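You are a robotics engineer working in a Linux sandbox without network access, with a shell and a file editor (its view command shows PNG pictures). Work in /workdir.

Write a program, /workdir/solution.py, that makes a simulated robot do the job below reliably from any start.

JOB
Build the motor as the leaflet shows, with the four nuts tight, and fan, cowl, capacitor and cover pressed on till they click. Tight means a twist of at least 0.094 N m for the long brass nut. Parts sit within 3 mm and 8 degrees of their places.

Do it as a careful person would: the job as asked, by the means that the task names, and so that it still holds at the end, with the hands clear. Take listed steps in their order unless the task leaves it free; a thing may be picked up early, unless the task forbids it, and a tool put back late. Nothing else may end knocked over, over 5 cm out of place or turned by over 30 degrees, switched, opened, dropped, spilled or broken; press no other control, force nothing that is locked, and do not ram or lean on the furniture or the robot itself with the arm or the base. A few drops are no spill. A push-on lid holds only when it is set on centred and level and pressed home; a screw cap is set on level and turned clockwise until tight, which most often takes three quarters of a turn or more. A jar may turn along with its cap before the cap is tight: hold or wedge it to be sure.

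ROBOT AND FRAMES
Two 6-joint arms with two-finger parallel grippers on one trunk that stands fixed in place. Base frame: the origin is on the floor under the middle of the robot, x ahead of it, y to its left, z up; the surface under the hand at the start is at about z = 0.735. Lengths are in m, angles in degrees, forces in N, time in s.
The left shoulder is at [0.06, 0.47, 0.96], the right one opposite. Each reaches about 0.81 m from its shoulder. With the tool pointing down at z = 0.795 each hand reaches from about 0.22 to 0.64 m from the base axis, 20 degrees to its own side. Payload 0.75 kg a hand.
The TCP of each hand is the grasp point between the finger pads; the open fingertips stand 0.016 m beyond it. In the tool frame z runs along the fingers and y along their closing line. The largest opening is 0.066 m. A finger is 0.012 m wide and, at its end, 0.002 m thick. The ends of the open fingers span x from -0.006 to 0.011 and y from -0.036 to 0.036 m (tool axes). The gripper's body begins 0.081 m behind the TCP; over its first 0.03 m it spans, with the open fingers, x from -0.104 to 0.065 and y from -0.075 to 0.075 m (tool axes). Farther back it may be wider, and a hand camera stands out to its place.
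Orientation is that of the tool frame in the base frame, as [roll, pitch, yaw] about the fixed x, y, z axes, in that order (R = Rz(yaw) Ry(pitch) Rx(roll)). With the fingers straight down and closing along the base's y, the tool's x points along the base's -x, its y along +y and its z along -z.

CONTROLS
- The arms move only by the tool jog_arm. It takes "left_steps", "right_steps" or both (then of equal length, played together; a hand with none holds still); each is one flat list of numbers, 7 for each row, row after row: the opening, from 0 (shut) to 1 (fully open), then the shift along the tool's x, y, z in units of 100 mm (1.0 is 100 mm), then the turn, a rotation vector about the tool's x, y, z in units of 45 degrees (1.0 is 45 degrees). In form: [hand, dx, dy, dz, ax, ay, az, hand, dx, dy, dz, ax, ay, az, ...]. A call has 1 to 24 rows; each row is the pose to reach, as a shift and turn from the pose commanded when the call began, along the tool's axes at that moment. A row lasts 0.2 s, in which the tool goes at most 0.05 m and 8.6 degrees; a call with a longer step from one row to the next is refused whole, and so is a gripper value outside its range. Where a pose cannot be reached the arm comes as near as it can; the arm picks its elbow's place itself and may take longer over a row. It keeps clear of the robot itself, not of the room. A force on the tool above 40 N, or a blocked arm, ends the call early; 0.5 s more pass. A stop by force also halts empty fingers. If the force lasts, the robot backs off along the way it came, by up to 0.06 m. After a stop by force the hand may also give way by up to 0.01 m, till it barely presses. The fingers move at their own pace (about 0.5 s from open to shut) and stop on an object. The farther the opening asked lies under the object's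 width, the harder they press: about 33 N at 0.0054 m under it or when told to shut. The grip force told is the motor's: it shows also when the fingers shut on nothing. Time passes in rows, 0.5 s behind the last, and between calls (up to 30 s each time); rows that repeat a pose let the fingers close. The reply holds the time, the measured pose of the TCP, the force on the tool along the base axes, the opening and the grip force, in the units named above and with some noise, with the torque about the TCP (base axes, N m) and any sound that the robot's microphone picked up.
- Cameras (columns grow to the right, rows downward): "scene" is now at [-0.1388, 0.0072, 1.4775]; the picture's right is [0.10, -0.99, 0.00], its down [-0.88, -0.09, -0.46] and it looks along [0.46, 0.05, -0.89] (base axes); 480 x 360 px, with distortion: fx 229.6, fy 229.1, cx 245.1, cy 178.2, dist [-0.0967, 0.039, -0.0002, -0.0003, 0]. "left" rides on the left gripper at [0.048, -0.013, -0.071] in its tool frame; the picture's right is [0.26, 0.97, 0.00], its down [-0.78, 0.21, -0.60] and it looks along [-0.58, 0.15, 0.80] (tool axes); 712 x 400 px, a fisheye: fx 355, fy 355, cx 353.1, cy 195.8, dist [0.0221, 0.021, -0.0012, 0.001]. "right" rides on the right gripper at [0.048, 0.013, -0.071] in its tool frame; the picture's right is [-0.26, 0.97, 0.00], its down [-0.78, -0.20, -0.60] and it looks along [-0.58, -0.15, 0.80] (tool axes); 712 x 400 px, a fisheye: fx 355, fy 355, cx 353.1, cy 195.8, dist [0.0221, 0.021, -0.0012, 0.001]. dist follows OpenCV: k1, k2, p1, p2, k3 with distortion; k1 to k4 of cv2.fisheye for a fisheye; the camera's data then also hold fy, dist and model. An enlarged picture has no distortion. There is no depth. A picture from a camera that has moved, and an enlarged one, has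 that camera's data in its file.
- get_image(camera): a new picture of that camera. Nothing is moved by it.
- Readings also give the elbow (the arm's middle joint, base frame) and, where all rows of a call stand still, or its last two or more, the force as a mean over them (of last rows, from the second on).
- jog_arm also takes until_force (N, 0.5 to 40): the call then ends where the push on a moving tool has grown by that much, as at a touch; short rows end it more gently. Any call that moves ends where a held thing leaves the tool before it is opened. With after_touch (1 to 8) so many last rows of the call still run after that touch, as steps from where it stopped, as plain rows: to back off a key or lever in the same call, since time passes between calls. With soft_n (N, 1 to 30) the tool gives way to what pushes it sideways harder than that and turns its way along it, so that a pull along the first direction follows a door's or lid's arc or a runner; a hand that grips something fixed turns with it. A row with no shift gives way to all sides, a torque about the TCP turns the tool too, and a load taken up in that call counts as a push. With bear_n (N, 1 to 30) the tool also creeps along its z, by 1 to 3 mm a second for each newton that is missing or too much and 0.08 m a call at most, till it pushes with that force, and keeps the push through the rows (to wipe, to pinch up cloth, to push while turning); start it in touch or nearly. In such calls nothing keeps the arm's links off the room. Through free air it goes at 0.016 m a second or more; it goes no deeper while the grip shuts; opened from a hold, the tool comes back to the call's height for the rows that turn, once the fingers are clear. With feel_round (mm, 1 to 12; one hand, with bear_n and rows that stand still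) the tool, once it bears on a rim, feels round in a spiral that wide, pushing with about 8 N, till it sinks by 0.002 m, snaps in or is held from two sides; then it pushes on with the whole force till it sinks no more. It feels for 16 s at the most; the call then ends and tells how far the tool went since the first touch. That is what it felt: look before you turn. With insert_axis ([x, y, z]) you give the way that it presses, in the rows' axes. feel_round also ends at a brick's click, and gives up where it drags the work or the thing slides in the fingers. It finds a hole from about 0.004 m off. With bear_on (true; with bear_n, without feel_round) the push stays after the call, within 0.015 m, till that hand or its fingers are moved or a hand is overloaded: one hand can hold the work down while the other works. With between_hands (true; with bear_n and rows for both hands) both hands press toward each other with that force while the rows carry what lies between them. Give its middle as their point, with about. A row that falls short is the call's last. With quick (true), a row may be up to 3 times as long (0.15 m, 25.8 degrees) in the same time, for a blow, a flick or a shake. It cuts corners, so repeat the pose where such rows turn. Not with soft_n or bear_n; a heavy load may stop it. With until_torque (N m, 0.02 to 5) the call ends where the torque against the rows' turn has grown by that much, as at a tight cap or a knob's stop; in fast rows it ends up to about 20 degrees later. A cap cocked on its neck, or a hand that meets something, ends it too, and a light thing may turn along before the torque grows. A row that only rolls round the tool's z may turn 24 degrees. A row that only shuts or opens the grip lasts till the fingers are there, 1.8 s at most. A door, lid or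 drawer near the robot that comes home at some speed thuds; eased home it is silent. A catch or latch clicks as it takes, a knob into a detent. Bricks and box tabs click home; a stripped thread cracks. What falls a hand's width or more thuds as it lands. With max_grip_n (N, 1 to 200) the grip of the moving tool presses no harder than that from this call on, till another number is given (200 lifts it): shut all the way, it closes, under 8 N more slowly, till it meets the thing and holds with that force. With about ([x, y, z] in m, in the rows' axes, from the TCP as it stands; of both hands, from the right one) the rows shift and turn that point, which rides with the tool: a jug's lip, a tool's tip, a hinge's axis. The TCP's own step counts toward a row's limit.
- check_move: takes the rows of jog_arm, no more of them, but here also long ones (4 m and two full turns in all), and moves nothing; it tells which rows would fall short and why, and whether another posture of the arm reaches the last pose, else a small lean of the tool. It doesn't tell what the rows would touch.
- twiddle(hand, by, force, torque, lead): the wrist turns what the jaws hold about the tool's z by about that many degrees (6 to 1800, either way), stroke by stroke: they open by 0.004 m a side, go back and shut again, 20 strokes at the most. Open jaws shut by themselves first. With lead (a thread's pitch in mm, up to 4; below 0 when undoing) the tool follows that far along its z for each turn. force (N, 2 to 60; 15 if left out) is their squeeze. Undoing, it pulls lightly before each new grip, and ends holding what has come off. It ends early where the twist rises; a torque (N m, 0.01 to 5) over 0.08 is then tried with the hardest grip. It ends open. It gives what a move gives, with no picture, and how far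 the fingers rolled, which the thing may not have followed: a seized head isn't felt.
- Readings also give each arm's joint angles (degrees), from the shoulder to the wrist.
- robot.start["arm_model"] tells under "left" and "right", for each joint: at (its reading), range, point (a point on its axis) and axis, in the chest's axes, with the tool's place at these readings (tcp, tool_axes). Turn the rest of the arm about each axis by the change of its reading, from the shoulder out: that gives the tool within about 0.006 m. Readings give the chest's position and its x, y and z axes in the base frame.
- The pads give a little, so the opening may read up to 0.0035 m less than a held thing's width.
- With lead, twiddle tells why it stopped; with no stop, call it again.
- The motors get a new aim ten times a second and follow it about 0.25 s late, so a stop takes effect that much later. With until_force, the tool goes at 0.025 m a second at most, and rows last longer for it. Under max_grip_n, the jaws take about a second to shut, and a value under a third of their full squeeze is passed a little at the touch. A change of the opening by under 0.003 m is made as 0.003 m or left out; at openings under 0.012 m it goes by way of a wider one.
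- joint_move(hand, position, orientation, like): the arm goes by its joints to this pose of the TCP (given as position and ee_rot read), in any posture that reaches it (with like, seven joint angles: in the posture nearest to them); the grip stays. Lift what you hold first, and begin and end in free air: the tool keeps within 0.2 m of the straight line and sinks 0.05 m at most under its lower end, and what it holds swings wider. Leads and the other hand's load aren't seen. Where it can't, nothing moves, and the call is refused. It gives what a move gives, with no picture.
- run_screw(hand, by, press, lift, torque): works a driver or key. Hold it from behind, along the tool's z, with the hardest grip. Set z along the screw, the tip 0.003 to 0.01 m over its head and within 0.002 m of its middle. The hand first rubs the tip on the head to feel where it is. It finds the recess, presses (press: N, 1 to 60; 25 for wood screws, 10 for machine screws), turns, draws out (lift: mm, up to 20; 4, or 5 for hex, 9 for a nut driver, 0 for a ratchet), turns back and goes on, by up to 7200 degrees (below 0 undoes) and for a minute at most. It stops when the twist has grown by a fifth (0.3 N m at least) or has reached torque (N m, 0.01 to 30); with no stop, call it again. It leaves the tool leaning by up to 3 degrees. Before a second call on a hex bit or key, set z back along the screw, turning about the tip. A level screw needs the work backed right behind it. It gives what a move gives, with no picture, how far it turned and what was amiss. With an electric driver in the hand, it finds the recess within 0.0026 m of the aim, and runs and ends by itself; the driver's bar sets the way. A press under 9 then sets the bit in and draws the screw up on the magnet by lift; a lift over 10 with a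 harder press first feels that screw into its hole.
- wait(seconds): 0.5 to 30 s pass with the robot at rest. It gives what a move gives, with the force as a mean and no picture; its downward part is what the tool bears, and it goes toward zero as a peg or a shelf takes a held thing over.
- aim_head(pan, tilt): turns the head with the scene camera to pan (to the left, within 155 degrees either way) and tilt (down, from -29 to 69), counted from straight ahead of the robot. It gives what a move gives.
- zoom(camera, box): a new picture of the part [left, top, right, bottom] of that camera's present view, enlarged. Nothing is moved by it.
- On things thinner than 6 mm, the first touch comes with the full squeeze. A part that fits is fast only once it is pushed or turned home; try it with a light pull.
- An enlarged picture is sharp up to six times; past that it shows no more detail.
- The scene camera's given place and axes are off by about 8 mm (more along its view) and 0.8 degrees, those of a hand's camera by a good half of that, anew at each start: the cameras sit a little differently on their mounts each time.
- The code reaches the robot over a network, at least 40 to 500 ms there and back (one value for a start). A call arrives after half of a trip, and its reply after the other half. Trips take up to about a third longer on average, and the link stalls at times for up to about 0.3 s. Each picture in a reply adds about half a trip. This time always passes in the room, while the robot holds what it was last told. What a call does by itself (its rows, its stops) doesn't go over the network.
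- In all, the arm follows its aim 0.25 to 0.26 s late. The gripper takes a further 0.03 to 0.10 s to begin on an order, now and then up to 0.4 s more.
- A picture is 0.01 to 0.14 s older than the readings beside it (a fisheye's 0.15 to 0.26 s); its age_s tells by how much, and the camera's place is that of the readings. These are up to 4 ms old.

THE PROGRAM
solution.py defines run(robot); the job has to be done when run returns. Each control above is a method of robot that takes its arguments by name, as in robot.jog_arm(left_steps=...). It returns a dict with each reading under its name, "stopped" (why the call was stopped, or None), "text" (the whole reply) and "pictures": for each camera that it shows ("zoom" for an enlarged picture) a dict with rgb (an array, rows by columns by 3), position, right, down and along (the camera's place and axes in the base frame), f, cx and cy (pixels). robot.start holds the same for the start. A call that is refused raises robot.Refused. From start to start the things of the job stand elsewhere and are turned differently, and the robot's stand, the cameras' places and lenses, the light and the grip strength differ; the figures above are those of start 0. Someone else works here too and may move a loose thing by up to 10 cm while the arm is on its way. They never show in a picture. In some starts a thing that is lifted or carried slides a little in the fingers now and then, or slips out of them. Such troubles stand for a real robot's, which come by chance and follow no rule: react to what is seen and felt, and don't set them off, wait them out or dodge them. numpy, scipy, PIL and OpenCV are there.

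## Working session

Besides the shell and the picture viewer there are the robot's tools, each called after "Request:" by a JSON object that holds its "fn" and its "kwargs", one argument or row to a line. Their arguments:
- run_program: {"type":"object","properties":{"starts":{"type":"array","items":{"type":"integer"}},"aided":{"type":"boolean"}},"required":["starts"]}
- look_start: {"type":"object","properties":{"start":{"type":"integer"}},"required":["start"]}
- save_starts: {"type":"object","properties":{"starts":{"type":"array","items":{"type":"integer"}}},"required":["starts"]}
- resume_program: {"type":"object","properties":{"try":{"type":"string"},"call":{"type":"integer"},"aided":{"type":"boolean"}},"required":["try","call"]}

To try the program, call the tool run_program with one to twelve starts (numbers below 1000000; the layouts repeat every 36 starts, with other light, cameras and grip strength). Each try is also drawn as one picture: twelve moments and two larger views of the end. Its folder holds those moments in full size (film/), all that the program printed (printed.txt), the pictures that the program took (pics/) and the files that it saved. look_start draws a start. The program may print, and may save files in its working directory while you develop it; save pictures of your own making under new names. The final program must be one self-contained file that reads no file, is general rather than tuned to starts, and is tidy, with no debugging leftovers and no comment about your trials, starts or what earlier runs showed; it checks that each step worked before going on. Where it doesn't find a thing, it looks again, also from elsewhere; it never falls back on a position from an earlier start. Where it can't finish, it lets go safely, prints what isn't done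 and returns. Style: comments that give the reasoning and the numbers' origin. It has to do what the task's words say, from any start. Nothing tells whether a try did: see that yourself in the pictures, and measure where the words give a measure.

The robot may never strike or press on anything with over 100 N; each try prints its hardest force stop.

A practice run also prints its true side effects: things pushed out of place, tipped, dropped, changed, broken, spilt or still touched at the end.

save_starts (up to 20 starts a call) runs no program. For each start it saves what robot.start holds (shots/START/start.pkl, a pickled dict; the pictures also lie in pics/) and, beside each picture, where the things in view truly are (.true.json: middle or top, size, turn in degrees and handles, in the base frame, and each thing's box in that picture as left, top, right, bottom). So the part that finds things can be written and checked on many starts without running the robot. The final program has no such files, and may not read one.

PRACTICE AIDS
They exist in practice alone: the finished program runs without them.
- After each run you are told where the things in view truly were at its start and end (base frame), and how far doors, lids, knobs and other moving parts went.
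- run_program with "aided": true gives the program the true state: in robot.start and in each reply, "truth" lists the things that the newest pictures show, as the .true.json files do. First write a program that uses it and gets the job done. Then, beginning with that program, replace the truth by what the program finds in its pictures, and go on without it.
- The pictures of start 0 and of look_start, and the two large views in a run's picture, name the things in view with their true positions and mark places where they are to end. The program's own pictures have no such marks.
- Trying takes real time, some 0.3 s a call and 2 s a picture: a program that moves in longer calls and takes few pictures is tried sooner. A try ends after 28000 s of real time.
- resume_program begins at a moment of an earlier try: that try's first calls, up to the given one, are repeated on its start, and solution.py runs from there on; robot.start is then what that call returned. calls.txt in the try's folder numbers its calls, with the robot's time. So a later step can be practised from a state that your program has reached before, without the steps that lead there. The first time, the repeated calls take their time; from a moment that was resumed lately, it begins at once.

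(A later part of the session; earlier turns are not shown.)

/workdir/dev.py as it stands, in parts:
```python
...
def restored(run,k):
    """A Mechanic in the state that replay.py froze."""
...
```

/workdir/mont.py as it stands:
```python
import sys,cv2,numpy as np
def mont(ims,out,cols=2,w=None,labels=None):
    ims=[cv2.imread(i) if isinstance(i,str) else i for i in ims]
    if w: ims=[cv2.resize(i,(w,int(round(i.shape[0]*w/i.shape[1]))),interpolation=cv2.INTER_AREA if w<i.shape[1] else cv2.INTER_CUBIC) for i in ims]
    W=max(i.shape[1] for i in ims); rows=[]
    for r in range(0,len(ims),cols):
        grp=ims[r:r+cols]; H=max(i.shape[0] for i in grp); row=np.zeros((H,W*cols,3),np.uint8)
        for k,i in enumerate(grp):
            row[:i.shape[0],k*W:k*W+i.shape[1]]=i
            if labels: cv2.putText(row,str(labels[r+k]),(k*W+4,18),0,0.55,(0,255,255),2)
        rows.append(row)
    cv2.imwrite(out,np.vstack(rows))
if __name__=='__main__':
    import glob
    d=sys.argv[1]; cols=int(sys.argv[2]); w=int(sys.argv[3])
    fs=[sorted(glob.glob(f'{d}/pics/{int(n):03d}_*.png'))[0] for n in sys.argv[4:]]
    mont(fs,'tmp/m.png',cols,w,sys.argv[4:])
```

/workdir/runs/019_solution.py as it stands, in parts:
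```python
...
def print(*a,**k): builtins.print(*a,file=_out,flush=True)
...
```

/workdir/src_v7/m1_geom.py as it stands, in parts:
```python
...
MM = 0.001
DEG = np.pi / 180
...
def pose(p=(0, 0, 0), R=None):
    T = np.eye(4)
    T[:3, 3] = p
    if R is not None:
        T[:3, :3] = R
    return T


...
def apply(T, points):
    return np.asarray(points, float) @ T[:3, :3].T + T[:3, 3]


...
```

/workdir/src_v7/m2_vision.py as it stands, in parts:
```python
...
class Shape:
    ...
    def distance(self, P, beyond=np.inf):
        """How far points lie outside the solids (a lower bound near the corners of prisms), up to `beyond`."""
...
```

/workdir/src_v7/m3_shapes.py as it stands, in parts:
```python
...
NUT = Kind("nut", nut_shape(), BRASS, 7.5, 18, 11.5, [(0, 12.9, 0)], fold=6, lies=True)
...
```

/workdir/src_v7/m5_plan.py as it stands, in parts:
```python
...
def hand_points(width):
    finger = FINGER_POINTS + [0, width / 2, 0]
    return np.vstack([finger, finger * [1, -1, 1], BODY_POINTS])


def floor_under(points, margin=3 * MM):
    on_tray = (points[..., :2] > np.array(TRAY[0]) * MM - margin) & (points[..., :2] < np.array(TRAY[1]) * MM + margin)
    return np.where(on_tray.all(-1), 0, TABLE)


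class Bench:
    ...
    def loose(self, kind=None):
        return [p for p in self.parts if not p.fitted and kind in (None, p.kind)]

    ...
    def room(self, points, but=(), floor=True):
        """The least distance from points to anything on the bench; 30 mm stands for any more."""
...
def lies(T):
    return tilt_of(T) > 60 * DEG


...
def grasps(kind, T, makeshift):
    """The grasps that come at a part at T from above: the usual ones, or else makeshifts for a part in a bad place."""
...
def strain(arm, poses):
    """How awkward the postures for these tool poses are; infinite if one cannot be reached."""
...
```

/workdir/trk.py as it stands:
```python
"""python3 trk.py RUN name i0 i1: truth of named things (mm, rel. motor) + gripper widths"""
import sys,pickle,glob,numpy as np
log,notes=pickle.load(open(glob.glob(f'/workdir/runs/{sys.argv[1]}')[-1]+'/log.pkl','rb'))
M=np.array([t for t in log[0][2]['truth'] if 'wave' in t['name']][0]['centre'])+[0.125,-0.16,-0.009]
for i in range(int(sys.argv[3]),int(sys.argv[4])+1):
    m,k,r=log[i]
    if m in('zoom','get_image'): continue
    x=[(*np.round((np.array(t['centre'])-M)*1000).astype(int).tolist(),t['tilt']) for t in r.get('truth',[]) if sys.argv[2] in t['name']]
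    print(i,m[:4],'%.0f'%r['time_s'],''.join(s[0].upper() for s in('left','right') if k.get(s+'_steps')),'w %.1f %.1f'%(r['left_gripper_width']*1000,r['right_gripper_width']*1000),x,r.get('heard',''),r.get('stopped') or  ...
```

```bash
cd /workdir && cat tmp/t10.py; cat tmp/t5.py; cat replay.py; cat brief.sh; cat tmp/rpa.txt | tail -5 | cut -c1-200; cat tmp/rpb.txt | tail -5 | cut -c1-200; ls tmp/020*
```

```text
from dev import *
import re
for s in range(20,32):
    log,notes=load(f'020_start{s}')
    t=open(f'runs/020_start{s}/out.txt').read()
    z=np.array([[float(x) for x in m.split()] for m in re.findall(r'stroke z \S+ \[[^]]*\] \[([^]]*)\]',t)])
    o=[]
    for side in('left','right'):
        N=[k for _,tag,k in notes if tag=='close_in' and k['side']==side]
        F=np.array([k['axes']@k['first'] for k in N if k['attempt']==0])/MM; Ms=np.array([k['axes']@k['miss'] for k in N])/MM
        o.append(f"{side[0]} n{len(N)} tries {len(N)/len(F):.2f} first {F.mean(0).round(1)} miss {Ms.mean(0).round(1)} sd {Ms.std(0).round(1)}")
    print(s,'stroke dz %.1f +- %.1f max %.1f'%(z[:,2].mean(),z[:,2].std(),z[:,2].max()),' | '.join(o))
from dev import *
src=open('devlog.py').read(); exec(src[src.index('def describe'):])
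m,S,log,notes=restored('019_start42',3)
st=m.bench.loose(STATOR)[0]; print(st.pose,[ (p.kind.name,(p.middle/MM).round()) for p in m.bench.loose() if np.linalg.norm(p.middle-st.middle)<0.13])
print([a.geometry.shoulder for a in m.arms])
for mk in (False,True):
    from collections import Counter
    C=Counter()
    for g in grasps(STATOR,st.pose,mk):
        T=st.pose@g.twist@g.tool; arm=m.arms[0]
        if strain(arm,[T])==np.inf: C['strain']+=1; continue
        hand=hand_points(g.wide); at=apply(T,hand)
        fl=(at[:,2]-floor_under(at)).min(); own=STATOR.shape.distance(apply(g.tool,hand)).min(); room=m.bench.room(at,[st],floor=False)
        print(mk,round(g.lean/DEG),round(g.heading/DEG),'%.1f floor %.1f own %.1f room %.1f'%(g.height/MM,fl/MM,own/MM,room/MM),approach(m.bench,arm,st,T,g)) if round(g.lean/DEG)%20==0 and not mk else 0
    print(C)
"""python3 replay.py RUN [upto] : replays a run's own solution.py on its logged replies; freezes the state at each Trouble into tmp/RUN_states.pkl"""
import sys,os,pickle,glob,builtins
import dev
run=sys.argv[1]; upto=int(sys.argv[2]) if len(sys.argv)>2 else 10**9
log,notes=dev.load2(run); d=glob.glob(f'/workdir/runs/{run}')[-1]
os.makedirs(f'tmp/rp_{run}',exist_ok=True); os.chdir(f'tmp/rp_{run}')
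import types; mod=types.ModuleType('sol'); sys.modules['sol']=mod; G=mod.__dict__
exec(compile(open(d+'/solution.py').read(),'sol','exec'),G)
class End(BaseException): pass
class R:
    class Refused(Exception): pass
    i=0; start=log[0][2]
    def __getattr__(s,n):
        def f(**k):
            R.i+=1
            if R.i>=min(len(log),upto): snap('end'); raise End()
            if log[R.i][0]!=n: builtins.print('diverged at',R.i,n,log[R.i][0]); snap('diverged'); raise End()
            rep=dict(log[R.i][2])
            if rep.get('pictures'): rep['pictures']={c:{**p,'rgb':p['rgb']} for c,p in rep['pictures'].items()}
            return rep
        return f
states=[]; M=[]
def snap(why):
    if not M: return
    m=M[0]; f=sys._getframe(2); loc={}
    while f:
        if f.f_code.co_name=='route': loc={'goal':f.f_locals['goal'],'side':f.f_locals['arm'].side}
        f=f.f_back
    arms=[dict(side=a.side,stand=a.geometry.stand,numbers=a.geometry.numbers,eye=a.eye,given_eye=a.given_eye,aim=a.aim,opening=a.opening,held=a.held,load=m.bench.parts.index(a.load) if a.load else None,
               grasp=dict(a.plan.grasp.__dict__) if a.load else None) for a in m.arms]
    states.append(dict(why=why,i=R.i,arms=arms,base=m.bench.base.copy(),stand=m.bench.fixed[2][1],parts=[(p.kind.name,p.pose.copy(),p.fitted) for p in m.bench.parts],to_bench=m.head.to_bench,**loc))
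    pickle.dump(states,open(f'/workdir/tmp/{run}_states.pkl','wb')); builtins.print(run,len(states)-1,R.i,why,flush=True)
T=G['Trouble']
def init(s,msg): Exception.__init__(s,msg); snap(msg)
T.__init__=init
wi=G['Workshop'].__init__
def winit(s,robot): wi(s,robot); M.append(s)
G['Workshop'].__init__=winit
G['Log'].save=lambda s: None
try: G['run'](R())
except End: pass
#!/bin/bash
# brief.sh RUN from to : compact log of a step
awk "/===== $2/,/===== $3/" /workdir/runs/$1/out.txt | grep -v "align\|^  File\|track\|search\|survey\|^ *~\|^    self\.\|^    raise\|^    return\|^    for \|^    if " | sed -E 's/measure ([0-9.]+) .* at (\[[^]]*\]) tilt/m \1 \2/; s/ +/ /g; s/grip \[([^]]*)\].*width/G [\1] w/; s/short ([-0-9.]+) \[([^,]*),([^,]*), ([-0-9.]+)\]/s\1 F\2\3 \4/; s/np.float64//g; s/^ //; s/locate (\[[^]]*\]) (\[[^]]*\]).* at/L \1 \2 at/; s/([0-9]\.[0-9])[0-9]+([] ])/\1\2/g' | cut -c1-${4:-90} | tr '\n' '|' | sed -E 's/\|(carry|plan|touch|t=)/\n\1/g'ls: cannot access 'tmp/020*': No such file or directory
```

```bash
cd /workdir && grep -n "===== nuts" -A 75 runs/020_start27/out.txt | cut -c1-190 | grep -v align | head -80
```

```text
252:===== nuts t=1019 call 510
253-  plan t=1019 nut right lean 20 head 53 cost 1.0
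254-   locate [np.float64(0.75)] [-0.62  0.29 -0.24] [-0.25  0.67  7.03] at [ -37.28 -234.31   -0.32] tilt 1.3
255-  plan t=1031 nut right lean 20 head 53 cost 1.0
256-   grip [-0.53  0.62 -1.15] [ 0.04 -0.33 -0.02] width 12.1 force 32.9
257-   measure 0.71 [-0.14  1.97 -0.94] [ 0.32 -0.01  0.25] at [ -37.45 -231.54   31.77] tilt 0.8
258-  carry nut right lean 20 head 52 cost 0.0
259-   track 0.71 [ 0.   -0.37 -0.06] [ 0.06 -0.07 -0.1 ] base [0. 0.]
262-   measure 0.85 [-0.78 -0.42  1.07] [ 1.02 -0.77  0.78] at [ 25.46  27.5  164.05] tilt 1.5
265-   measure 0.85 [-0.16 -0.26  0.23] [-0.05 -0.12  0.37] at [ 27.93  28.13 136.7 ] tilt 0.5
266-    sink [ 28.81  28.28 131.08] short 0.4 [0.9, 2.0, 0.6]
267-    sink [ 28.51  27.85 127.36] short 0.3 [0.2, 1.9, 7.9]
270-   measure 0.83 [ 0.1  -0.25 -0.2 ] [ -1.14  -0.15 -67.97] at [ 28.1   27.75 127.16] tilt 1.1
271-  touch t=1080 nut right lean 25 head 82 cost 1.0
272-   track 0.63 [ 0.53 -0.73  0.18] [-0.01 -0.    0.36] base [0. 0.]
275-   measure 0.85 [ 0.42 -0.01 -0.05] [ -0.4   -0.09 -69.37] at [ 28.42  27.99 127.1 ] tilt 0.4
276-    stroke z 127.1 [13.9 13.9] [0.04 0.25 0.42] [-2.3, -4.3, -1.2] [0.13, 0.02, 0.05]
277-    stroke z 126.9 [13.6 12.1] [-2.14 -0.45  2.56] [-7.6, -7.3, 1.1] [0.07, 0.09, 0.03]
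278-    stroke z 126.8 [12.1 12.1] [-0.78  0.26  2.64] [-4.2, -4.1, 0.5] [0.14, 0.06, 0.04]
279-    stroke z 126.6 [12.1 12.1] [-0.95  0.06  3.01] [-4.0, -6.3, 1.6] [0.08, 0.07, 0.04]
280-    stroke z 126.4 [12.1 12.1] [-2.08 -0.35  3.87] [-4.8, -7.0, 0.2] [0.06, 0.09, 0.05]
281-    stroke z 126.3 [12.1 12.1] [-1.42 -0.12  3.95] [-5.1, -7.2, 0.7] [0.05, -0.01, 0.02]
282-    stroke z 126.1 [12.1 12.1] [-0.6   0.16  2.92] [-3.8, -5.0, -0.6] [0.12, 0.08, 0.07]
283-    stroke z 125.9 [12.1 12.1] [-1.44  0.07  3.28] [-3.8, -5.7, -0.5] [0.08, -0.02, 0.05]
284-    stroke z 125.8 [12.1 12.1] [-1.2  -0.21  2.67] [-3.5, -4.2, -1.5] [0.06, 0.07, 0.04]
285-    stroke z 125.6 [12.1 12.1] [-0.89  0.38  2.84] [-5.7, -6.3, 0.5] [0.01, 0.07, 0.06]
286-    stroke z 125.4 [12.1 12.1] [-1.04  0.22  3.64] [-4.8, -6.8, 0.8] [0.1, 0.04, 0.05]
287-    stroke z 125.3 [12.1 12.1] [-0.6   0.13  2.93] [-5.3, -7.2, -0.4] [0.07, 0.06, 0.03]
288-   track 0.55 [ 0.63  0.73 -0.17] [-0.01  0.05 -0.28] base [ 0.53 -0.73]
291-   measure 0.84 [-0.08  0.19 -0.28] [  0.09  -0.18 -37.76] at [ 27.92  28.19 124.82] tilt 0.2
292-    stroke z 125.0 [12.1 12.1] [-1.16 -0.08  2.62] [-5.1, -7.1, 0.8] [0.09, 0.03, 0.04]
293-    stroke z 124.8 [12.1 12.1] [-1.1   0.03  2.59] [-3.2, -5.2, -1.3] [0.1, -0.05, 0.06]
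294-    stroke z 124.6 [12.1 12.1] [-0.76 -0.07  3.07] [-4.2, -6.9, 0.7] [0.08, 0.01, 0.06]
295-    stroke z 124.5 [12.1 12.1] [-0.82 -0.11  2.79] [-5.4, -6.9, 0.1] [0.06, 0.09, 0.05]
296-    stroke z 124.3 [12.1 12.1] [-0.36  0.24  3.3 ] [-4.2, -5.2, -0.3] [0.07, 0.02, 0.05]
297-    stroke z 124.1 [12.1 12.1] [0.07 0.12 3.66] [-3.8, -4.3, -0.1] [0.1, 0.03, 0.01]
298-    stroke z 124.0 [12.1 12.1] [-0.6  -0.08  3.93] [-3.6, -5.0, -0.3] [0.04, 0.04, 0.07]
299-    stroke z 123.8 [12.1 12.1] [-0.9  -0.05  3.82] [-3.8, -5.3, 0.3] [0.08, -0.03, 0.05]
300-    stroke z 123.6 [12.1 12.1] [-0.5   0.15  3.49] [-2.3, -4.9, -0.1] [0.1, 0.04, 0.02]
301-    stroke z 123.5 [12.1 12.1] [-1.12 -0.2   4.21] [-5.4, -7.1, 0.2] [0.08, 0.04, 0.05]
302-    stroke z 123.3 [12.1 12.1] [-0.29  0.29  4.56] [-4.6, -6.3, 0.8] [0.05, 0.04, 0.07]
303-    stroke z 123.1 [12.1 12.1] [-0.53  0.03  3.96] [-3.8, -6.1, 0.2] [0.07, 0.04, 0.06]
304-   track 0.61 [0.76 0.28 0.17] [0.01 0.07 0.12] base [1.16 0.  ]
307-   measure 0.91 [-0.42  0.12  0.12] [ 0.28 -0.99 21.25] at [ 27.58  28.12 123.09] tilt 1.0
308-    stroke z 123.0 [12.1 12.1] [-0.88  0.    3.78] [-4.0, -6.9, -0.5] [0.05, -0.04, 0.05]
309-    stroke z 122.9 [12.1 12.1] [-1.45 -0.11  4.04] [-3.7, -6.3, -0.8] [0.12, 0.07, 0.07]
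310-    stroke z 122.7 [12.1 12.1] [-0.99 -0.12  4.  ] [-4.2, -5.8, 0.3] [0.11, 0.07, 0.03]
311-    stroke z 122.5 [12.1 12.1] [0.24 0.2  4.4 ] [-2.4, -4.5, -1.0] [0.08, 0.01, 0.05]
312-    stroke z 122.4 [12.1 12.1] [-0.59 -0.02  4.25] [-4.4, -5.5, 0.3] [0.15, 0.03, 0.06]
313-   track 0.64 [ 0.45 -0.06 -0.11] [-0.03  0.03  0.41] base [1.92 0.28]
316-   measure 0.88 [-0.28  0.05  0.01] [ 0.32 -0.4  20.55] at [ 27.72  28.05 122.2 ] tilt 0.5
317-  plan t=1291 nut right lean 0 head 45 cost 0.0
318-   locate [np.float64(0.73)] [-0.17  0.49 -0.  ] [-0.16  0.6  -0.76] at [-128.94  -68.75   -0.09] tilt 0.8
319-  plan t=1304 nut right lean 0 head 45 cost 0.0
320-   grip [ 0.26  1.25 -0.02] [ 0.11 -0.33  0.24] width 12.1 force 33.1
321-   measure 0.72 [ 0.65  0.97 -1.27] [-0.45  0.   -0.35] at [-132.43  -66.74   31.01] tilt 0.9
322-  carry nut right lean 0 head 45 cost 0.0
323-   track 0.68 [0.42 0.31 0.14] [0.01 0.09 0.37] base [1.92 0.28]
326-   measure 0.73 [-1.98 -0.67  1.55] [ 0.43 -0.23 -1.  ] at [-28.22 -30.61 165.68] tilt 0.8
```

```bash
cd /workdir && for s in 27 28 29; do echo "--- $s"; grep -n -B4 "fingers missed" runs/020_start$s/out.txt | cut -c1-170 | grep -v align | head -40; done
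```

```text
--- 27
338-   measure 0.82 [-0.21  0.08  0.09] [-0.34  0.27 46.23] at [-28.21 -27.92 127.01] tilt 0.4
339-    stroke z 127.0 [13.9 13.9] [-0.48 -0.08  0.59] [0.4, 1.2, -3.9] [0.08, -0.07, 0.09]
340-    stroke z 126.8 [13.6 13.6] [1.45 0.33 3.58] [4.7, 5.8, 1.5] [-0.19, -0.01, 0.07]
341:  t=1398 the fingers missed the nut
--
352-   measure 0.77 [-0.44  0.06 -0.11] [ -0.52   0.44 104.33] at [-28.44 -27.93 126.67] tilt 0.6
353-    stroke z 126.7 [13.9 13.9] [-1.9  -0.65  0.47] [-0.3, 1.6, -4.6] [-0.05, 0.08, 0.06]
354-    stroke z 126.5 [13.6 13.6] [0.67 0.16 3.81] [3.5, 5.5, 1.8] [-0.14, 0.0, 0.03]
355:  t=1475 the fingers missed the nut
--
366-   measure 0.76 [-0.41  0.08 -0.11] [ -0.37   0.61 162.84] at [-28.4  -27.91 126.32] tilt 0.5
367-    stroke z 126.3 [13.9 13.9] [-0.73 -0.24  0.58] [1.5, 3.4, -4.9] [-0.01, -0.14, 0.08]
368-    stroke z 126.2 [12.1 12.1] [2.44 0.37 4.56] [3.4, 3.0, 0.4] [0.09, -0.11, 0.04]
369:  t=1555 the fingers missed the nut
--
396-   measure 0.90 [-0.41  0.06  0.42] [   0.58   -0.2  -104.55] at [-28.41 -27.94 124.37] tilt 0.5
397-    stroke z 124.2 [12.1 12.1] [2.6  1.09 4.13] [4.9, 4.7, 0.9] [0.05, -0.09, 0.05]
398-    stroke z 124.0 [12.1 12.1] [1.04 0.64 3.99] [6.1, 5.8, 0.0] [-0.09, 0.0, 0.08]
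399:  t=1717 the fingers missed the nut
--
418-   track 0.69 [-0.06 -0.2   0.11] [-0.05  0.23  0.02] base [2.19 0.04]
421-   measure 0.93 [-0.62  0.07  0.58] [   0.55    0.05 -107.1 ] at [-28.62 -27.92 123.13] tilt 0.5
422:  t=1823 the fingers missed the nut
423:FAILED nuts Trouble('the fingers missed the nut')
--
439-           ~~~~~~~~~~~~~^^^^^^^^^^^^
440-  File "solution.py", line 2516, in run_down
441-    tight = self.stroke(plan, z, -2 * MM * UP if starting else pull - LEAD * UP, 4 if near or stalled else 1)
442-  File "solution.py", line 2479, in stroke
443:    raise Trouble("the fingers missed the nut")
444:<run_path>.Trouble: the fingers missed the nut
--- 28
481-  plan t=2037 nut right lean 30 head 37 cost 1.3
482-   locate [np.float64(0.95)] [-0.82  0.21 -0.16] [-0.11  0.67 13.96] at [137.61 -19.01  -0.29] tilt 0.4
483-  plan t=2049 nut right lean 30 head 37 cost 2.6
484-   grip [-1.33 -1.24 -1.34] [ 0.33 -0.48 -0.35] width 0.0 force 25.4
485:  t=2060 the fingers missed the nut
--- 29
646-   measure 0.88 [-0.82  0.1  -2.23] [  -4.26   -0.38 -167.09] at [ 27.18 -27.88 119.42] tilt 2.9
647-   ! jog_arm {'stopped in row 2 (right hand)': 'the held thing left the tool; the commanded pose is now the measured one'}
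648-    stroke z 121.7 [11.6  6.1  6.   0.   0. ] [ 4.18 -3.23  5.5 ] [4.5, 3.0, 0.4] [-0.01, -0.02, 0.04]
649:  t=2893 the fingers missed the nut
```

```bash
cd /workdir && for s in 20 21 22 23 24 25 26 27 28 29 30 31; do echo "--- $s: $(grep -E '^  t=|FAILED' runs/020_start$s/out.txt | tr -s ' ' | cut -c1-70 | tr '\n' ';' | cut -c1-900)"; tail -2 runs/020_start$s/out.txt | cut -c1-200; done
```

```text
--- 20:  t=1814 no nut is to be had; t=1828 no nut is to be had; t=1843 no nut is to be had; t=1856 no nut is to be had; t=1870 no nut is to be had;FAILED nuts Trouble('no nut is to be had');
spri 170, bear 256, stat 330, roto 405, bear 466, shie 589, wash 836, ring 1925, fan 2012, cowl 2123, cove 2213, capa 2397
calls 1452 real 5866 cpu 269
--- 21:  t=2190 no nut is to be had; t=2211 no nut is to be had; t=2230 no nut is to be had; t=2249 no nut is to be had; t=2268 no nut is to be had;FAILED nuts Trouble('no nut is to be had');
spri 205, bear 347, stat 436, roto 508, bear 575, shie 640, wash 959, ring 2338, fan 2449, cowl 2565, cove 2692, capa 2826
calls 1363 real 6294 cpu 265
--- 22:  t=236 the bearing has shifted in the fingers;
spri 166, bear 271, stat 343, roto 425, bear 499, shie 568, wash 826, nuts 2338, ring 2399, fan 2497, cowl 2594, cove 2694, capa 2882
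calls 1533 real 7111 cpu 290
--- 23:  t=266 the bearing has shifted in the fingers; t=296 something is in the left hand's way; t=2240 no nut is to be had; t=2266 no nut is to be had; t=2290 no nut is to be had; t=2315 no nut is to be had; t=2340 no nut is to be had;FAILED nuts Trouble('no nut is to be had');
spri 170, bear 408, stat 472, roto 547, bear 621, shie 695, wash 1045, ring 2406, fan 2520, cowl 2651, cove 2762, capa 2951
calls 1477 real 6442 cpu 328
--- 24: 
spri 185, bear 269, stat 347, roto 426, bear 503, shie 573, wash 927, nuts 2663, ring 2752, fan 2872, cowl 2992, cove 3086, capa 3201
calls 1535 real 7807 cpu 246
--- 25:  t=229 the bearing has shifted in the fingers;
spri 159, bear 294, stat 364, roto 445, bear 504, shie 573, wash 839, nuts 2204, ring 2266, fan 2342, cowl 2423, cove 2524, capa 2636
calls 1546 real 6316 cpu 263
--- 26:  t=348 the stator is not where it was; t=434 the rotor is not where it was; t=585 the rotor is not where it was; t=738 no rotor is to be seen;
spri 263, bear 332, stat 422, roto 948, bear 1012, shie 1074, wash 1298, nuts 2789, ring 2839, fan 2930, cowl 3034, cove 3118, capa 3323
calls 1719 real 7350 cpu 565
--- 27:  t=343 the stator has shifted in the fingers; t=374 something is in the left hand's way; t=1398 the fingers missed the nut; t=1475 the fingers missed the nut; t=1555 the fingers missed the nut; t=1717 the fingers missed the nut; t=1823 the fingers missed the nut;FAILED nuts Trouble('the fingers missed the nut'); t=2006 the cowl is not where it was; t=2154 the cover has shifted in the fingers; t=2380 the capacitor has shifted in the fingers; t=2578 the capacitor does not go in; t=2710 the capacitor has shifted in the fingers; t=2776 the capacitor has shifted in the fingers;
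spri 186, bear 268, stat 486, roto 605, bear 681, shie 763, wash 1019, ring 1901, fan 1991, cowl 2115, cove 2207, capa 2872
calls 1468 real 6428 cpu 321
--- 28:  t=2060 the fingers missed the nut; t=2112 no nut is to be had; t=2192 no nut is to be had; t=2269 no nut is to be had; t=2359 no nut is to be had;FAILED nuts Trouble('no nut is to be had'); t=2631 the cowl has slipped out of the fingers;
spri 213, bear 287, stat 357, roto 466, bear 534, shie 676, wash 937, ring 2520, fan 2604, cowl 2729, cove 2899, capa 3022
calls 1368 real 7036 cpu 600
--- 29:  t=355 the stator has slipped out of the fingers; t=880 the washer has shifted in the fingers; t=982 the washer is not where it was; t=1076 no washer is to be seen; t=1188 no washer is to be seen; t=1297 no washer is to be seen; t=1408 no washer is to be seen;FAILED washers Trouble('no washer is to be seen'); t=2893 the fingers missed the nut; t=3132 the nut has not stayed in its place; t=3237 the nut is not where it was; t=3341 no nut is to be seen; t=3441 no nut is to be seen;FAILED nuts Trouble('no nut is to be seen');
spri 212, bear 290, stat 537, roto 606, bear 671, shie 752, ring 3503, fan 3596, cowl 3699, cove 3787, capa 3926
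calls 1860 real 8229 cpu 532
--- 30: 
spri 143, bear 201, stat 272, roto 329, bear 404, shie 464, wash 728, nuts 2260, ring 2321, fan 2424, cowl 2536, cove 2627, capa 2819
calls 1589 real 6859 cpu 342
--- 31: 
spri 183, bear 283, stat 340, roto 400, bear 464, shie 518, wash 782, nuts 2220, ring 2285, fan 2392, cowl 2482, cove 2578, capa 2730
calls 1527 real 6361 cpu 326
```

```bash
cd /workdir && sleep 120; cat tmp/rpa.txt | cut -c1-200; cat tmp/rpb.txt | cut -c1-200; ls tmp/020*; for s in 20 21 23; do grep -n "locate" runs/020_start$s/out.txt | grep "at \[-18" | tail -2 | cut -c1-200; done
```

```text
020_start20 0 1060 no nut is to be had
  t=1814 no nut is to be had
020_start20 1 1071 no nut is to be had
  t=1828 no nut is to be had
020_start20 2 1082 no nut is to be had
  t=1843 no nut is to be had
020_start20 3 1093 no nut is to be had
  t=1856 no nut is to be had
020_start20 4 1104 no nut is to be had
  t=1870 no nut is to be had
FAILED nuts Trouble('no nut is to be had')
spri 170, bear 256, stat 330, roto 405, bear 466, shie 589, wash 836, ring 1925, fan 2012, cowl 2123, cove 2213, capa 2397
calls 1452 real 277 cpu 268
020_start21 0 1035 no nut is to be had
  t=2190 no nut is to be had
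020_start21 1 1046 no nut is to be had
  t=2211 no nut is to be had
020_start21 2 1057 no nut is to be had
  t=2230 no nut is to be had
020_start21 3 1068 no nut is to be had
  t=2249 no nut is to be had
020_start21 4 1079 no nut is to be had
  t=2268 no nut is to be had
FAILED nuts Trouble('no nut is to be had')
spri 205, bear 347, stat 436, roto 508, bear 575, shie 640, wash 959, ring 2338, fan 2449, cowl 2565, cove 2692, capa 2826
calls 1363 real 275 cpu 268
tmp/020_start20_states.pkl
tmp/020_start21_states.pkl
519:   locate [np.float64(0.78)] [ 0.05  0.28 -0.15] [-0.29 -0.2  -1.01] at [-180.39 -162.47   -6.38] tilt 90.1
522:   locate [np.float64(0.82)] [ 0.02  0.22 -0.14] [-0.24 -0.11  0.12] at [-180.37 -162.25   -6.52] tilt 90.4
```

```bash
cd /workdir && python3 showv.py 020_start26 4 400 66 244 287 365 | tail -5; sed -n '/===== rotor/,/===== upper/p' runs/020_start26/out.txt | grep -v align | cut -c1-150 | head -60
```

```text
===== rotor t=422 call 226
   locate [np.float64(0.19), np.float64(0.09), np.float64(0.15), np.float64(0.05)] [-1.05  2.39  0.08] [ 0.01 -0.   -2.12] at [244.02 205.61   3.33] t
  t=434 the rotor is not where it was
  search rotor [240.29 266.54   2.18]
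  search rotor [131.14 344.96  63.29]
  search rotor [234.86 195.66   3.45]
  search rotor [-165.7   251.46   63.51]
  search rotor [ -89.43 -317.28   63.38]
  search patch of the bench [ 80. 330.   0.]
  search patch of the bench [ 80. 110.   0.]
  search patch of the bench [-100.  330.    0.]
  search patch of the bench [-100.  110.    0.]
  search patch of the bench [  80. -110.    0.]
  search patch of the bench [-100. -110.    0.]
  search patch of the bench [  80. -330.    0.]
  search patch of the bench [-100. -330.    0.]
survey: missing [] [('cowl', [158, -70, 0], 21), ('cover', [-61, -198, 0], 0), ('top e', [-135, -51, 0], 0), ('fan', [103, -193, 0], 0), ('capac', [-6
   locate [np.float64(0.15), np.float64(0.05), np.float64(0.08), np.float64(0.13)] [-7.18 -8.67 -0.  ] [ 0.   -0.13  0.93] at [-180.98 -449.68    3.36
  t=585 the rotor is not where it was
  search rotor [-237.23 -441.      6.25]
  search rotor [236.1  195.36   2.25]
  search rotor [131.12 344.94  63.3 ]
  search rotor [-168.01  252.32   63.34]
  search rotor [ -54.98 -337.62   14.45]
  search patch of the bench [-100. -330.    0.]
  search patch of the bench [  80. -330.    0.]
  search patch of the bench [-100. -110.    0.]
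  search patch of the bench [  80. -110.    0.]
  search patch of the bench [-100.  110.    0.]
  search rotor [228.92 158.26   4.08]
  search patch of the bench [ 80. 110.   0.]
  search patch of the bench [-100.  330.    0.]
  search patch of the bench [ 80. 330.   0.]
  search rotor [171.09 165.83   3.38]
survey: missing ['rotor'] [('cowl', [158, -70, 0], 21), ('cover', [-61, -198, 0], 0), ('top e', [-135, -51, 0], 0), ('fan', [103, -193, 0], 0), ('capa
  t=738 no rotor is to be seen
  search rotor [-237.23 -441.      6.25]
  search rotor [131.13 344.95  63.3 ]
  search rotor [235.69 195.4    2.58]
  search rotor [-168.17  252.76   63.39]
  search rotor [ -54.88 -337.57   14.46]
  search patch of the bench [-100. -330.    0.]
  search rotor [-217.83 -456.53    4.06]
  search rotor [-226.4  -195.52    3.49]
  search patch of the bench [  80. -330.    0.]
  search patch of the bench [-100. -110.    0.]
  search patch of the bench [  80. -110.    0.]
  search patch of the bench [-100.  110.    0.]
  search patch of the bench [ 80. 110.   0.]
survey: missing [] [('cowl', [158, -70, 0], 21), ('cover', [-61, -198, 0], 0), ('top e', [-135, -51, 0], 0), ('fan', [103, -193, 0], 0), ('capac', [-6
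  plan t=871 rotor left lean 30 head -53 cost 1.1
   locate [np.float64(0.81)] [ 0.45 -0.52 -0.41] [-0.15 -0.36  0.  ] at [131.18 344.63  -0.49] tilt 0.4
  plan t=881 rotor left lean 30 head -53 cost 1.2
   grip [-1.58 -0.29 -0.63] [-0.19  0.01 -0.1 ] width 9.4 force 33.1
   measure 0.83 [-0.63  0.27 -0.38] [0.39 0.48 0.  ] at [129.77 343.65  28.97] tilt 0.3
  carry rotor left lean 30 head -52 cost 0.0
   track 0.00 [0. 0. 0.] [0. 0. 0.] base [0. 0.]
   measure 0.72 [ 0.77 -0.12 -0.18] [-0.1  -0.13 -0.  ] at [ 0.38 -0.05 88.6 ] tilt 0.3
   measure 0.60 [-0.73  0.67  0.43] [0.71 0.34 0.  ] at [-0.97  0.22 61.81] tilt 0.6
   measure 0.61 [-0.87  0.89  0.44] [ 0.83  0.41 -0.  ] at [-1.11  0.44 61.82] tilt 0.8
```

View /workdir/tmp/m.png

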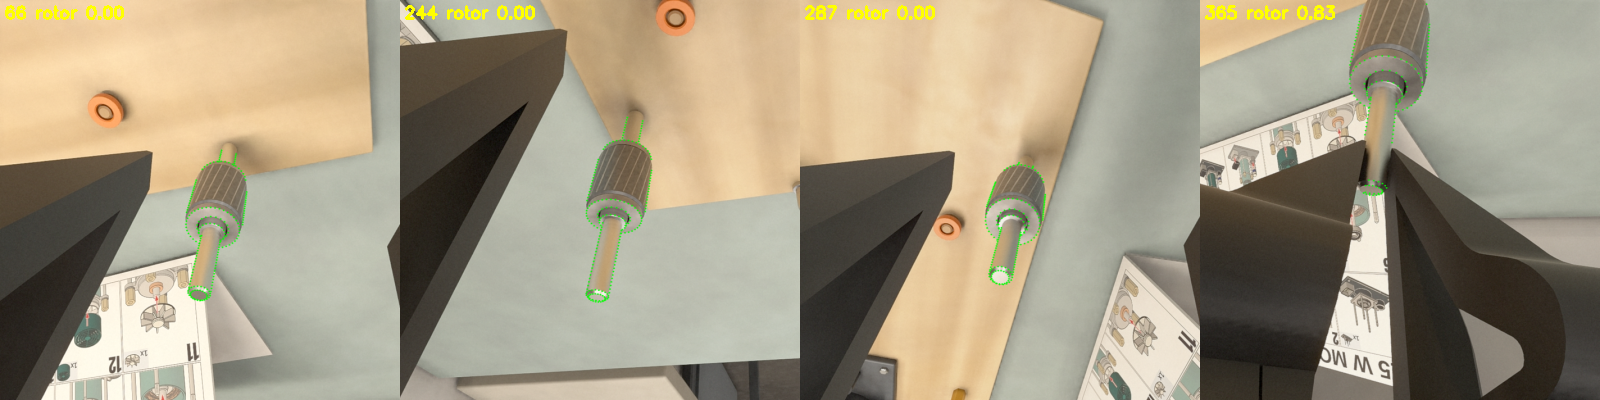

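```bash
cd /workdir && cat showv.py; python3 showv.py 020_start26 1 1 | grep -n -i "rotor" | head -30; grep -n "rotor" runs/020_start26/printed.txt | head; python3 trk.py 020_start26 rotor 0 400 | head -20
```

```text
"""[RAW=1|BASE=1] python3 showv.py RUN cols width i|i-j ...: views noted between calls with the fitted model"""
from dev import *
import os
KINDS={k.name:k for k in globals().values() if isinstance(k,Kind)}
def views_in(log,notes):
    pend=[]; out={}; used=set()
    pics=[i for i,l in enumerate(log) if l[2].get('pictures') and l[0] in('zoom','get_image')]
    vs=[n for n in notes if n[1] in('view','measure')]
    for j,n in enumerate(vs):
        if n[1]=='view':
            later=sum(1 for m in vs[j+1:j+3] if m[1]=='view' and m[0]==n[0]); i=[p for p in pics if p<=n[0]][-1-later]
            n=(i,n[1],n[2]); pend.append(n); out[i]=(n,n[2]['camera'],n[2]['T'],None)
        else:
            for v,c in zip(pend[-len(n[2]['cameras']):],n[2]['cameras']): out[v[0]]=(v,c,n[2]['T'],n[2]['agree'])
    return out
if __name__=='__main__':
    log,notes=load2(sys.argv[1]); cols,w=int(sys.argv[2]),int(sys.argv[3]); ims=[];lab=[]; out=views_in(log,notes)
    if len(sys.argv)==4: print(' '.join(f"{i}:{v[0][2]['kind'][:3]}" for i,v in out.items())); sys.exit()
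    for i in [i for a in sys.argv[4:] for i in out if int(a.split('-')[0])<=i<=int(a.split('-')[-1])]:
        n,c,T,ag=out[i]; v=noted_view(log,n); v.camera=c
        items=[] if os.environ.get('RAW') else [(KINDS[n[2]['kind']].shape,T),(BASE,np.eye(4)) if os.environ.get('BASE') else (fingers(n[2]['width']),n[2]['tool'])]
        ims.append(paint(v,items,gamma=.7)); lab.append(f"{i} {n[2]['kind'][:6]} {ag or 0:.2f}")
    mont(ims,'tmp/m.png',cols,w,lab)
2:  t=434 the rotor is not where it was
3:  t=585 the rotor is not where it was
4:  t=738 no rotor is to be seen
0 star 0  w 65.9 65.9 [(131, 345, 63, 0)]  
1 join 2  w 65.9 65.9 [(131, 345, 63, 0)]  
2 join 4  w 65.9 65.9 [(131, 345, 63, 0)]  
3 aim_ 5  w 65.9 65.9 [(131, 345, 63, 0)]  
4 wait 6  w 65.9 65.9 [(131, 345, 63, 0)]  
15 wait 11  w 65.9 65.9 [(131, 345, 63, 0)]  
16 jog_ 11 L w 65.9 65.9 [(131, 345, 63, 0)]  
17 wait 12  w 65.9 65.9 [(131, 345, 63, 0)]  
19 jog_ 14 L w 40.2 65.9 [(131, 345, 63, 0)]  
20 wait 15  w 40.2 65.9 [(131, 345, 63, 0)]  
22 jog_ 16 L w 65.9 65.9 [(131, 345, 63, 0)]  
23 jog_ 20 L w 65.9 65.9 [(131, 345, 63, 0)]  
25 jog_ 24 L w 65.9 65.9 [(131, 345, 63, 0)]  
27 jog_ 27 L w 65.9 65.9 [(131, 345, 63, 0)]  
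29 jog_ 32 L w 65.9 65.9 [(131, 345, 63, 0)]  
31 jog_ 35 L w 65.9 65.9 [(131, 345, 63, 0)]  
33 jog_ 38 L w 65.9 65.9 [(131, 345, 63, 0)]  
35 jog_ 42 L w 65.9 65.9 [(131, 345, 63, 0)]  
36 wait 43  w 65.9 65.9 [(131, 345, 63, 0)]  
37 jog_ 44 R w 65.9 65.9 [(131, 345, 63, 0)]  
```

```bash
cd /workdir && cat > tmp/t11.py <<'E'
from dev import *
from collections import Counter
for run in ('020_start20','020_start21'):
    m,S,log,notes=restored(run,4)
    for nut in m.bench.loose(NUT):
        print(run,nut.middle/MM,'axis',nut.pose[:3,2],'stand',S['stand'][:3,3]/MM,[(p.kind.name,(p.middle/MM).round()) for p in m.bench.loose() if np.linalg.norm(p.middle-nut.middle)<0.1],[a.geometry.shoulder/MM for a in m.arms])
        if not lies(nut.pose): continue
        for g in grasps(NUT,nut.pose,False):
            if g.twist[2,2]<0: continue
            T=nut.pose@g.twist@g.tool
            hand=hand_points(g.wide); at=apply(T,hand)
            fl=(at[:,2]-floor_under(at)).min(); own=NUT.shape.distance(apply(g.tool,hand)).min(); room=m.bench.room(at,[nut],floor=False)
            print(round(g.lean/DEG),round(g.heading/DEG),'%.1f floor %.1f own %.1f room %.1f'%(g.height/MM,fl/MM,own/MM,room/MM),'strain',[round(strain(a,[T]),1) for a in m.arms],T[:3,2])
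E
python3 - < tmp/t11.py | cut -c1-220 | head -70
```

```text
020_start20 [-188.65 -128.38   -5.84] axis [0.61 0.8  0.01] stand [-443.3    98.08 -747.89] [('nut', array([-189., -128.,   -6.]))] [array([-385.8 ,  569.42,  211.36]), array([-380.8 , -372.61,  212.85])]
-150 90 11.7 floor -37.8 own 5.5 room -39.0 strain [inf, inf] [ 0.53  0.69 -0.5 ]
-140 90 11.7 floor -12.8 own 5.7 room -38.7 strain [inf, inf] [ 0.47  0.61 -0.64]
-130 90 11.7 floor -10.3 own 5.6 room -38.2 strain [inf, inf] [ 0.39  0.51 -0.76]
-120 90 11.7 floor -11.2 own 5.2 room -38.8 strain [inf, inf] [ 0.31  0.4  -0.86]
-110 90 11.7 floor -11.7 own 5.5 room -37.1 strain [inf, inf] [ 0.21  0.28 -0.94]
-100 90 11.7 floor -10.5 own 5.6 room -30.8 strain [inf, inf] [ 0.11  0.14 -0.98]
-90 90 11.7 floor -9.8 own 6.1 room -13.1 strain [inf, inf] [ 0.  0. -1.]
-80 90 11.7 floor -10.9 own 5.6 room -6.8 strain [inf, inf] [-0.1  -0.13 -0.99]
-70 90 11.7 floor -11.7 own 5.5 room 3.6 strain [inf, inf] [-0.2  -0.27 -0.94]
-60 90 11.7 floor -11.3 own 5.2 room 13.9 strain [inf, inf] [-0.3  -0.39 -0.87]
-50 90 11.7 floor -10.5 own 5.5 room 14.5 strain [inf, inf] [-0.39 -0.51 -0.77]
-40 90 11.7 floor -11.1 own 5.6 room 3.0 strain [inf, inf] [-0.46 -0.61 -0.65]
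-30 90 11.7 floor -16.4 own 5.4 room -0.3 strain [inf, inf] [-0.52 -0.69 -0.5 ]
30 270 11.7 floor -48.2 own 5.5 room -0.9 strain [inf, np.float64(0.0)] [-0.52 -0.69 -0.5 ]
40 270 11.7 floor -23.2 own 5.7 room -1.1 strain [inf, np.float64(0.0)] [-0.46 -0.61 -0.65]
50 270 11.7 floor -10.3 own 5.6 room 14.5 strain [inf, np.float64(0.0)] [-0.39 -0.51 -0.77]
60 270 11.7 floor -11.1 own 5.2 room 13.3 strain [inf, np.float64(0.0)] [-0.3  -0.39 -0.87]
70 270 11.7 floor -11.6 own 5.5 room 7.8 strain [inf, np.float64(0.0)] [-0.2  -0.27 -0.94]
80 270 11.7 floor -10.9 own 5.6 room -2.5 strain [inf, np.float64(0.0)] [-0.1  -0.13 -0.99]
90 270 11.7 floor -9.8 own 6.1 room -12.6 strain [inf, np.float64(0.1)] [ 0.  0. -1.]
100 270 11.7 floor -10.5 own 5.6 room -18.8 strain [inf, np.float64(1.3)] [ 0.11  0.14 -0.98]
110 270 11.7 floor -11.8 own 5.5 room -27.0 strain [inf, inf] [ 0.21  0.28 -0.94]
120 270 11.7 floor -11.3 own 5.2 room -36.5 strain [inf, inf] [ 0.31  0.4  -0.86]
130 270 11.7 floor -10.5 own 5.5 room -37.6 strain [inf, inf] [ 0.39  0.51 -0.76]
140 270 11.7 floor -11.1 own 5.6 room -38.8 strain [inf, inf] [ 0.47  0.61 -0.64]
150 270 11.7 floor -11.8 own 5.4 room -38.3 strain [inf, inf] [ 0.53  0.69 -0.5 ]
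020_start21 [-186.18 -155.38   -6.58] axis [-0.65  0.76 -0.01] stand [-487.71 -102.32 -748.43] [('nut', array([-186., -155.,   -7.]))] [array([-426.75,  366.67,  211.99]), array([-428.68, -571.56,  211.15])]
-150 90 11.7 floor -48.9 own 5.5 room -2.6 strain [inf, np.float64(1.0)] [-0.56  0.66 -0.51]
-140 90 11.7 floor -23.8 own 5.7 room 3.3 strain [inf, np.float64(0.8)] [-0.49  0.58 -0.65]
-130 90 11.7 floor -11.1 own 5.6 room 3.5 strain [inf, np.float64(0.7)] [-0.41  0.49 -0.77]
-120 90 11.7 floor -11.9 own 5.2 room 3.7 strain [inf, np.float64(0.5)] [-0.32  0.38 -0.87]
-110 90 11.7 floor -12.4 own 5.5 room 6.1 strain [inf, np.float64(0.4)] [-0.22  0.26 -0.94]
-100 90 11.7 floor -11.7 own 5.6 room 10.1 strain [inf, np.float64(0.4)] [-0.11  0.13 -0.99]
-90 90 11.7 floor -10.6 own 6.1 room 13.1 strain [np.float64(0.4), np.float64(0.5)] [ 0.   -0.01 -1.  ]
-80 90 11.7 floor -10.8 own 5.6 room 16.0 strain [np.float64(0.0), np.float64(0.6)] [ 0.12 -0.14 -0.98]
-70 90 11.7 floor -11.6 own 5.5 room 7.3 strain [np.float64(0.0), np.float64(0.7)] [ 0.22 -0.27 -0.94]
-60 90 11.7 floor -10.7 own 5.2 room -4.6 strain [np.float64(1.1), np.float64(0.9)] [ 0.33 -0.39 -0.86]
-50 90 11.7 floor -7.8 own 5.5 room -15.4 strain [np.float64(3.2), np.float64(1.0)] [ 0.42 -0.49 -0.76]
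-40 90 11.7 floor -9.9 own 5.6 room -23.6 strain [np.float64(5.0), inf] [ 0.5  -0.59 -0.64]
-30 90 11.7 floor -10.3 own 5.4 room -37.0 strain [np.float64(5.2), inf] [ 0.56 -0.66 -0.49]
30 270 11.7 floor -38.7 own 5.5 room -34.9 strain [np.float64(4.2), inf] [ 0.56 -0.66 -0.49]
40 270 11.7 floor -13.7 own 5.7 room -26.6 strain [np.float64(4.2), np.float64(0.7)] [ 0.5  -0.59 -0.64]
50 270 11.7 floor -9.4 own 5.6 room -23.0 strain [np.float64(3.3), np.float64(0.3)] [ 0.42 -0.49 -0.76]
60 270 11.7 floor -10.6 own 5.2 room -20.2 strain [np.float64(1.9), np.float64(0.2)] [ 0.33 -0.39 -0.86]
70 270 11.7 floor -11.5 own 5.5 room -7.9 strain [np.float64(0.9), np.float64(0.2)] [ 0.22 -0.27 -0.94]
80 270 11.7 floor -10.8 own 5.6 room 5.0 strain [np.float64(1.0), np.float64(0.2)] [ 0.12 -0.14 -0.98]
90 270 11.7 floor -10.6 own 6.1 room 13.8 strain [np.float64(1.0), np.float64(0.2)] [ 0.   -0.01 -1.  ]
100 270 11.7 floor -11.7 own 5.6 room 10.9 strain [inf, np.float64(0.3)] [-0.11  0.13 -0.99]
110 270 11.7 floor -12.5 own 5.5 room 8.1 strain [inf, np.float64(0.5)] [-0.22  0.26 -0.94]
120 270 11.7 floor -12.0 own 5.2 room 5.3 strain [inf, np.float64(0.8)] [-0.32  0.38 -0.87]
130 270 11.7 floor -11.3 own 5.5 room 3.9 strain [inf, np.float64(1.1)] [-0.41  0.49 -0.77]
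140 270 11.7 floor -11.9 own 5.6 room -2.5 strain [inf, np.float64(1.4)] [-0.49  0.58 -0.65]
150 270 11.7 floor -17.1 own 5.4 room -1.5 strain [inf, np.float64(1.7)] [-0.56  0.66 -0.51]
```

```bash
cd /workdir && for d in runs/0{10,11,12,13,14,15,16,17,18,19,20}*; do echo "$d $(tail -1 $d/out.txt 2>/dev/null | cut -c1-50) $(tail -1 $d/calls.txt | cut -c1-30)"; done | awk '{split($1,a,"_"); if (c[a[1]]++<1) print; n[a[1]]++} END {for (k in n) print k, n[k]}' | sort
```

```text
runs/010 2
runs/010_start0  320 604.6 s wait
runs/011 1
runs/011_start0  308 590.5 s jog_arm
runs/012 3
runs/012_start4  154 183.0 s jog_arm
runs/013 2
runs/013_start4  78 183.2 s jog_arm
runs/014 4
runs/014_start0  74 155.8 s jog_arm
runs/015 3
runs/015_start0 calls 60 real 144 cpu 1 59 134.4 s jog_arm
runs/016 7
runs/016_start0 calls 356 real 1073 cpu 40 355 724.6 s jog_arm
runs/017 12
runs/017_start0 calls 76 real 212 cpu 6 75 137.7 s get_image
runs/018 13
runs/018_solution.py  
runs/019 13
runs/019_solution.py  
runs/020 12
runs/020_start20 calls 1452 real 5866 cpu 269 1451 2408.6 s jog_armtail: cannot open 'runs/018_solution.py/calls.txt' for reading: Not a directory
tail: cannot open 'runs/019_solution.py/calls.txt' for reading: Not a directory
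```

```bash
cd /workdir && python3 - < tmp/t10.py | cut -c1-220; cat tmp/rpa.txt tmp/rpb.txt | grep "^020" | cut -c1-100
```

```text
20 stroke dz 0.0 +- 1.4 max 4.3 l n24 tries 1.85 first [-0.5  0.3  1. ] miss [0.1 0.1 0.4] sd [0.9 0.7 1.1] | r n82 tries 1.82 first [ 0.1 -0.9  0.8] miss [-0.  -0.2  0.3] sd [0.6 0.7 0.9]
21 stroke dz -2.8 +- 1.6 max 0.2 l n67 tries 1.81 first [-0.3  0.1 -0.6] miss [-0.1  0.  -0.2] sd [0.6 0.7 1.1] | r n23 tries 1.77 first [-0.2  0.3  1.2] miss [ 0.1 -0.2  0.4] sd [0.6 0.8 1.3]
22 stroke dz -1.1 +- 0.9 max 0.8 l n21 tries 1.24 first [-0.4  0.5  0.8] miss [-0.   0.   0.3] sd [0.4 0.4 0.7] | r n60 tries 1.43 first [ 0.5  0.4 -2. ] miss [ 0.2  0.3 -0.5] sd [0.4 0.5 1.1]
23 stroke dz 1.0 +- 1.0 max 3.0 l n37 tries 1.61 first [0.2 0.3 0.6] miss [-0.1  0.1  0.4] sd [0.5 0.8 2.1] | r n80 tries 2.29 first [-0.2 -2.   2. ] miss [-0.  -0.4  0.6] sd [0.7 0.8 1.1]
24 stroke dz -0.8 +- 1.0 max 1.4 l n52 tries 1.93 first [-0.5 -1.  -0.9] miss [-0.3 -0.3 -0.2] sd [0.7 0.8 0.9] | r n57 tries 1.84 first [ 0.1 -0.3 -0.5] miss [ 0.  -0.  -0.1] sd [0.7 0.6 1.1]
25 stroke dz -0.9 +- 1.0 max 2.3 l n25 tries 1.92 first [-0.5  0.6  0.6] miss [-0.   0.4  1.4] sd [0.5 0.9 2.1] | r n77 tries 1.64 first [ 0.4 -0.5 -1.1] miss [ 0.2 -0.1 -0.3] sd [0.6 0.5 0.8]
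26 stroke dz 0.1 +- 0.9 max 1.9 l n54 tries 1.86 first [0.1 0.4 0.4] miss [0.  0.1 0. ] sd [0.8 0.8 1.1] | r n65 tries 2.17 first [-0.3 -1.5 -0.1] miss [-0.2 -0.3  0.2] sd [0.7 0.6 0.9]
27 stroke dz 3.3 +- 1.2 max 7.0 l n46 tries 1.64 first [ 0.8 -0.1  1.5] miss [0.  0.1 0.6] sd [0.5 0.8 1.6] | r n72 tries 1.53 first [-0.2 -0.2  1.8] miss [-0.1 -0.1  0.6] sd [0.5 0.6 0.9]
28 stroke dz -0.4 +- 0.8 max 1.7 l n11 tries 1.57 first [-0.5  0.5  2.4] miss [-0.   0.4  1.1] sd [0.4 0.9 1.7] | r n65 tries 1.33 first [ 0.3 -0.1  0.2] miss [0.  0.  0.2] sd [0.4 0.5 0.8]
29 stroke dz -0.9 +- 1.8 max 5.5 l n16 tries 1.33 first [0.  0.1 1.6] miss [-0.2  0.2  0.6] sd [0.5 0.6 0.9] | r n78 tries 1.95 first [0.7 0.9 0.3] miss [0.3 0.3 0.1] sd [0.5 0.7 0.7]
30 stroke dz 1.1 +- 1.5 max 3.6 l n77 tries 1.97 first [0.9 1.8 3.3] miss [0.3 0.6 1.1] sd [0.6 0.6 1. ] | r n36 tries 1.71 first [-1.3 -0.5  2.9] miss [-0.3 -0.1  1. ] sd [0.6 0.6 0.9]
31 stroke dz -1.0 +- 0.9 max 0.9 l n60 tries 1.82 first [-0.4 -0.1  0.2] miss [-0.3 -0.1  0.2] sd [0.8 0.5 0.8] | r n40 tries 1.67 first [ 0.  -0.3  0.2] miss [ 0.  -0.4 -0.1] sd [0.6 0.6 0.8]
020_start20 0 1060 no nut is to be had
020_start20 1 1071 no nut is to be had
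020_start20 2 1082 no nut is to be had
020_start20 3 1093 no nut is to be had
020_start20 4 1104 no nut is to be had
020_start23 0 145 the bearing has shifted in the fingers
020_start23 1 159 something is in the left hand's way
020_start21 0 1035 no nut is to be had
020_start21 1 1046 no nut is to be had
020_start21 2 1057 no nut is to be had
020_start21 3 1068 no nut is to be had
020_start21 4 1079 no nut is to be had
020_start29 0 156 the stator has slipped out of the fingers
```

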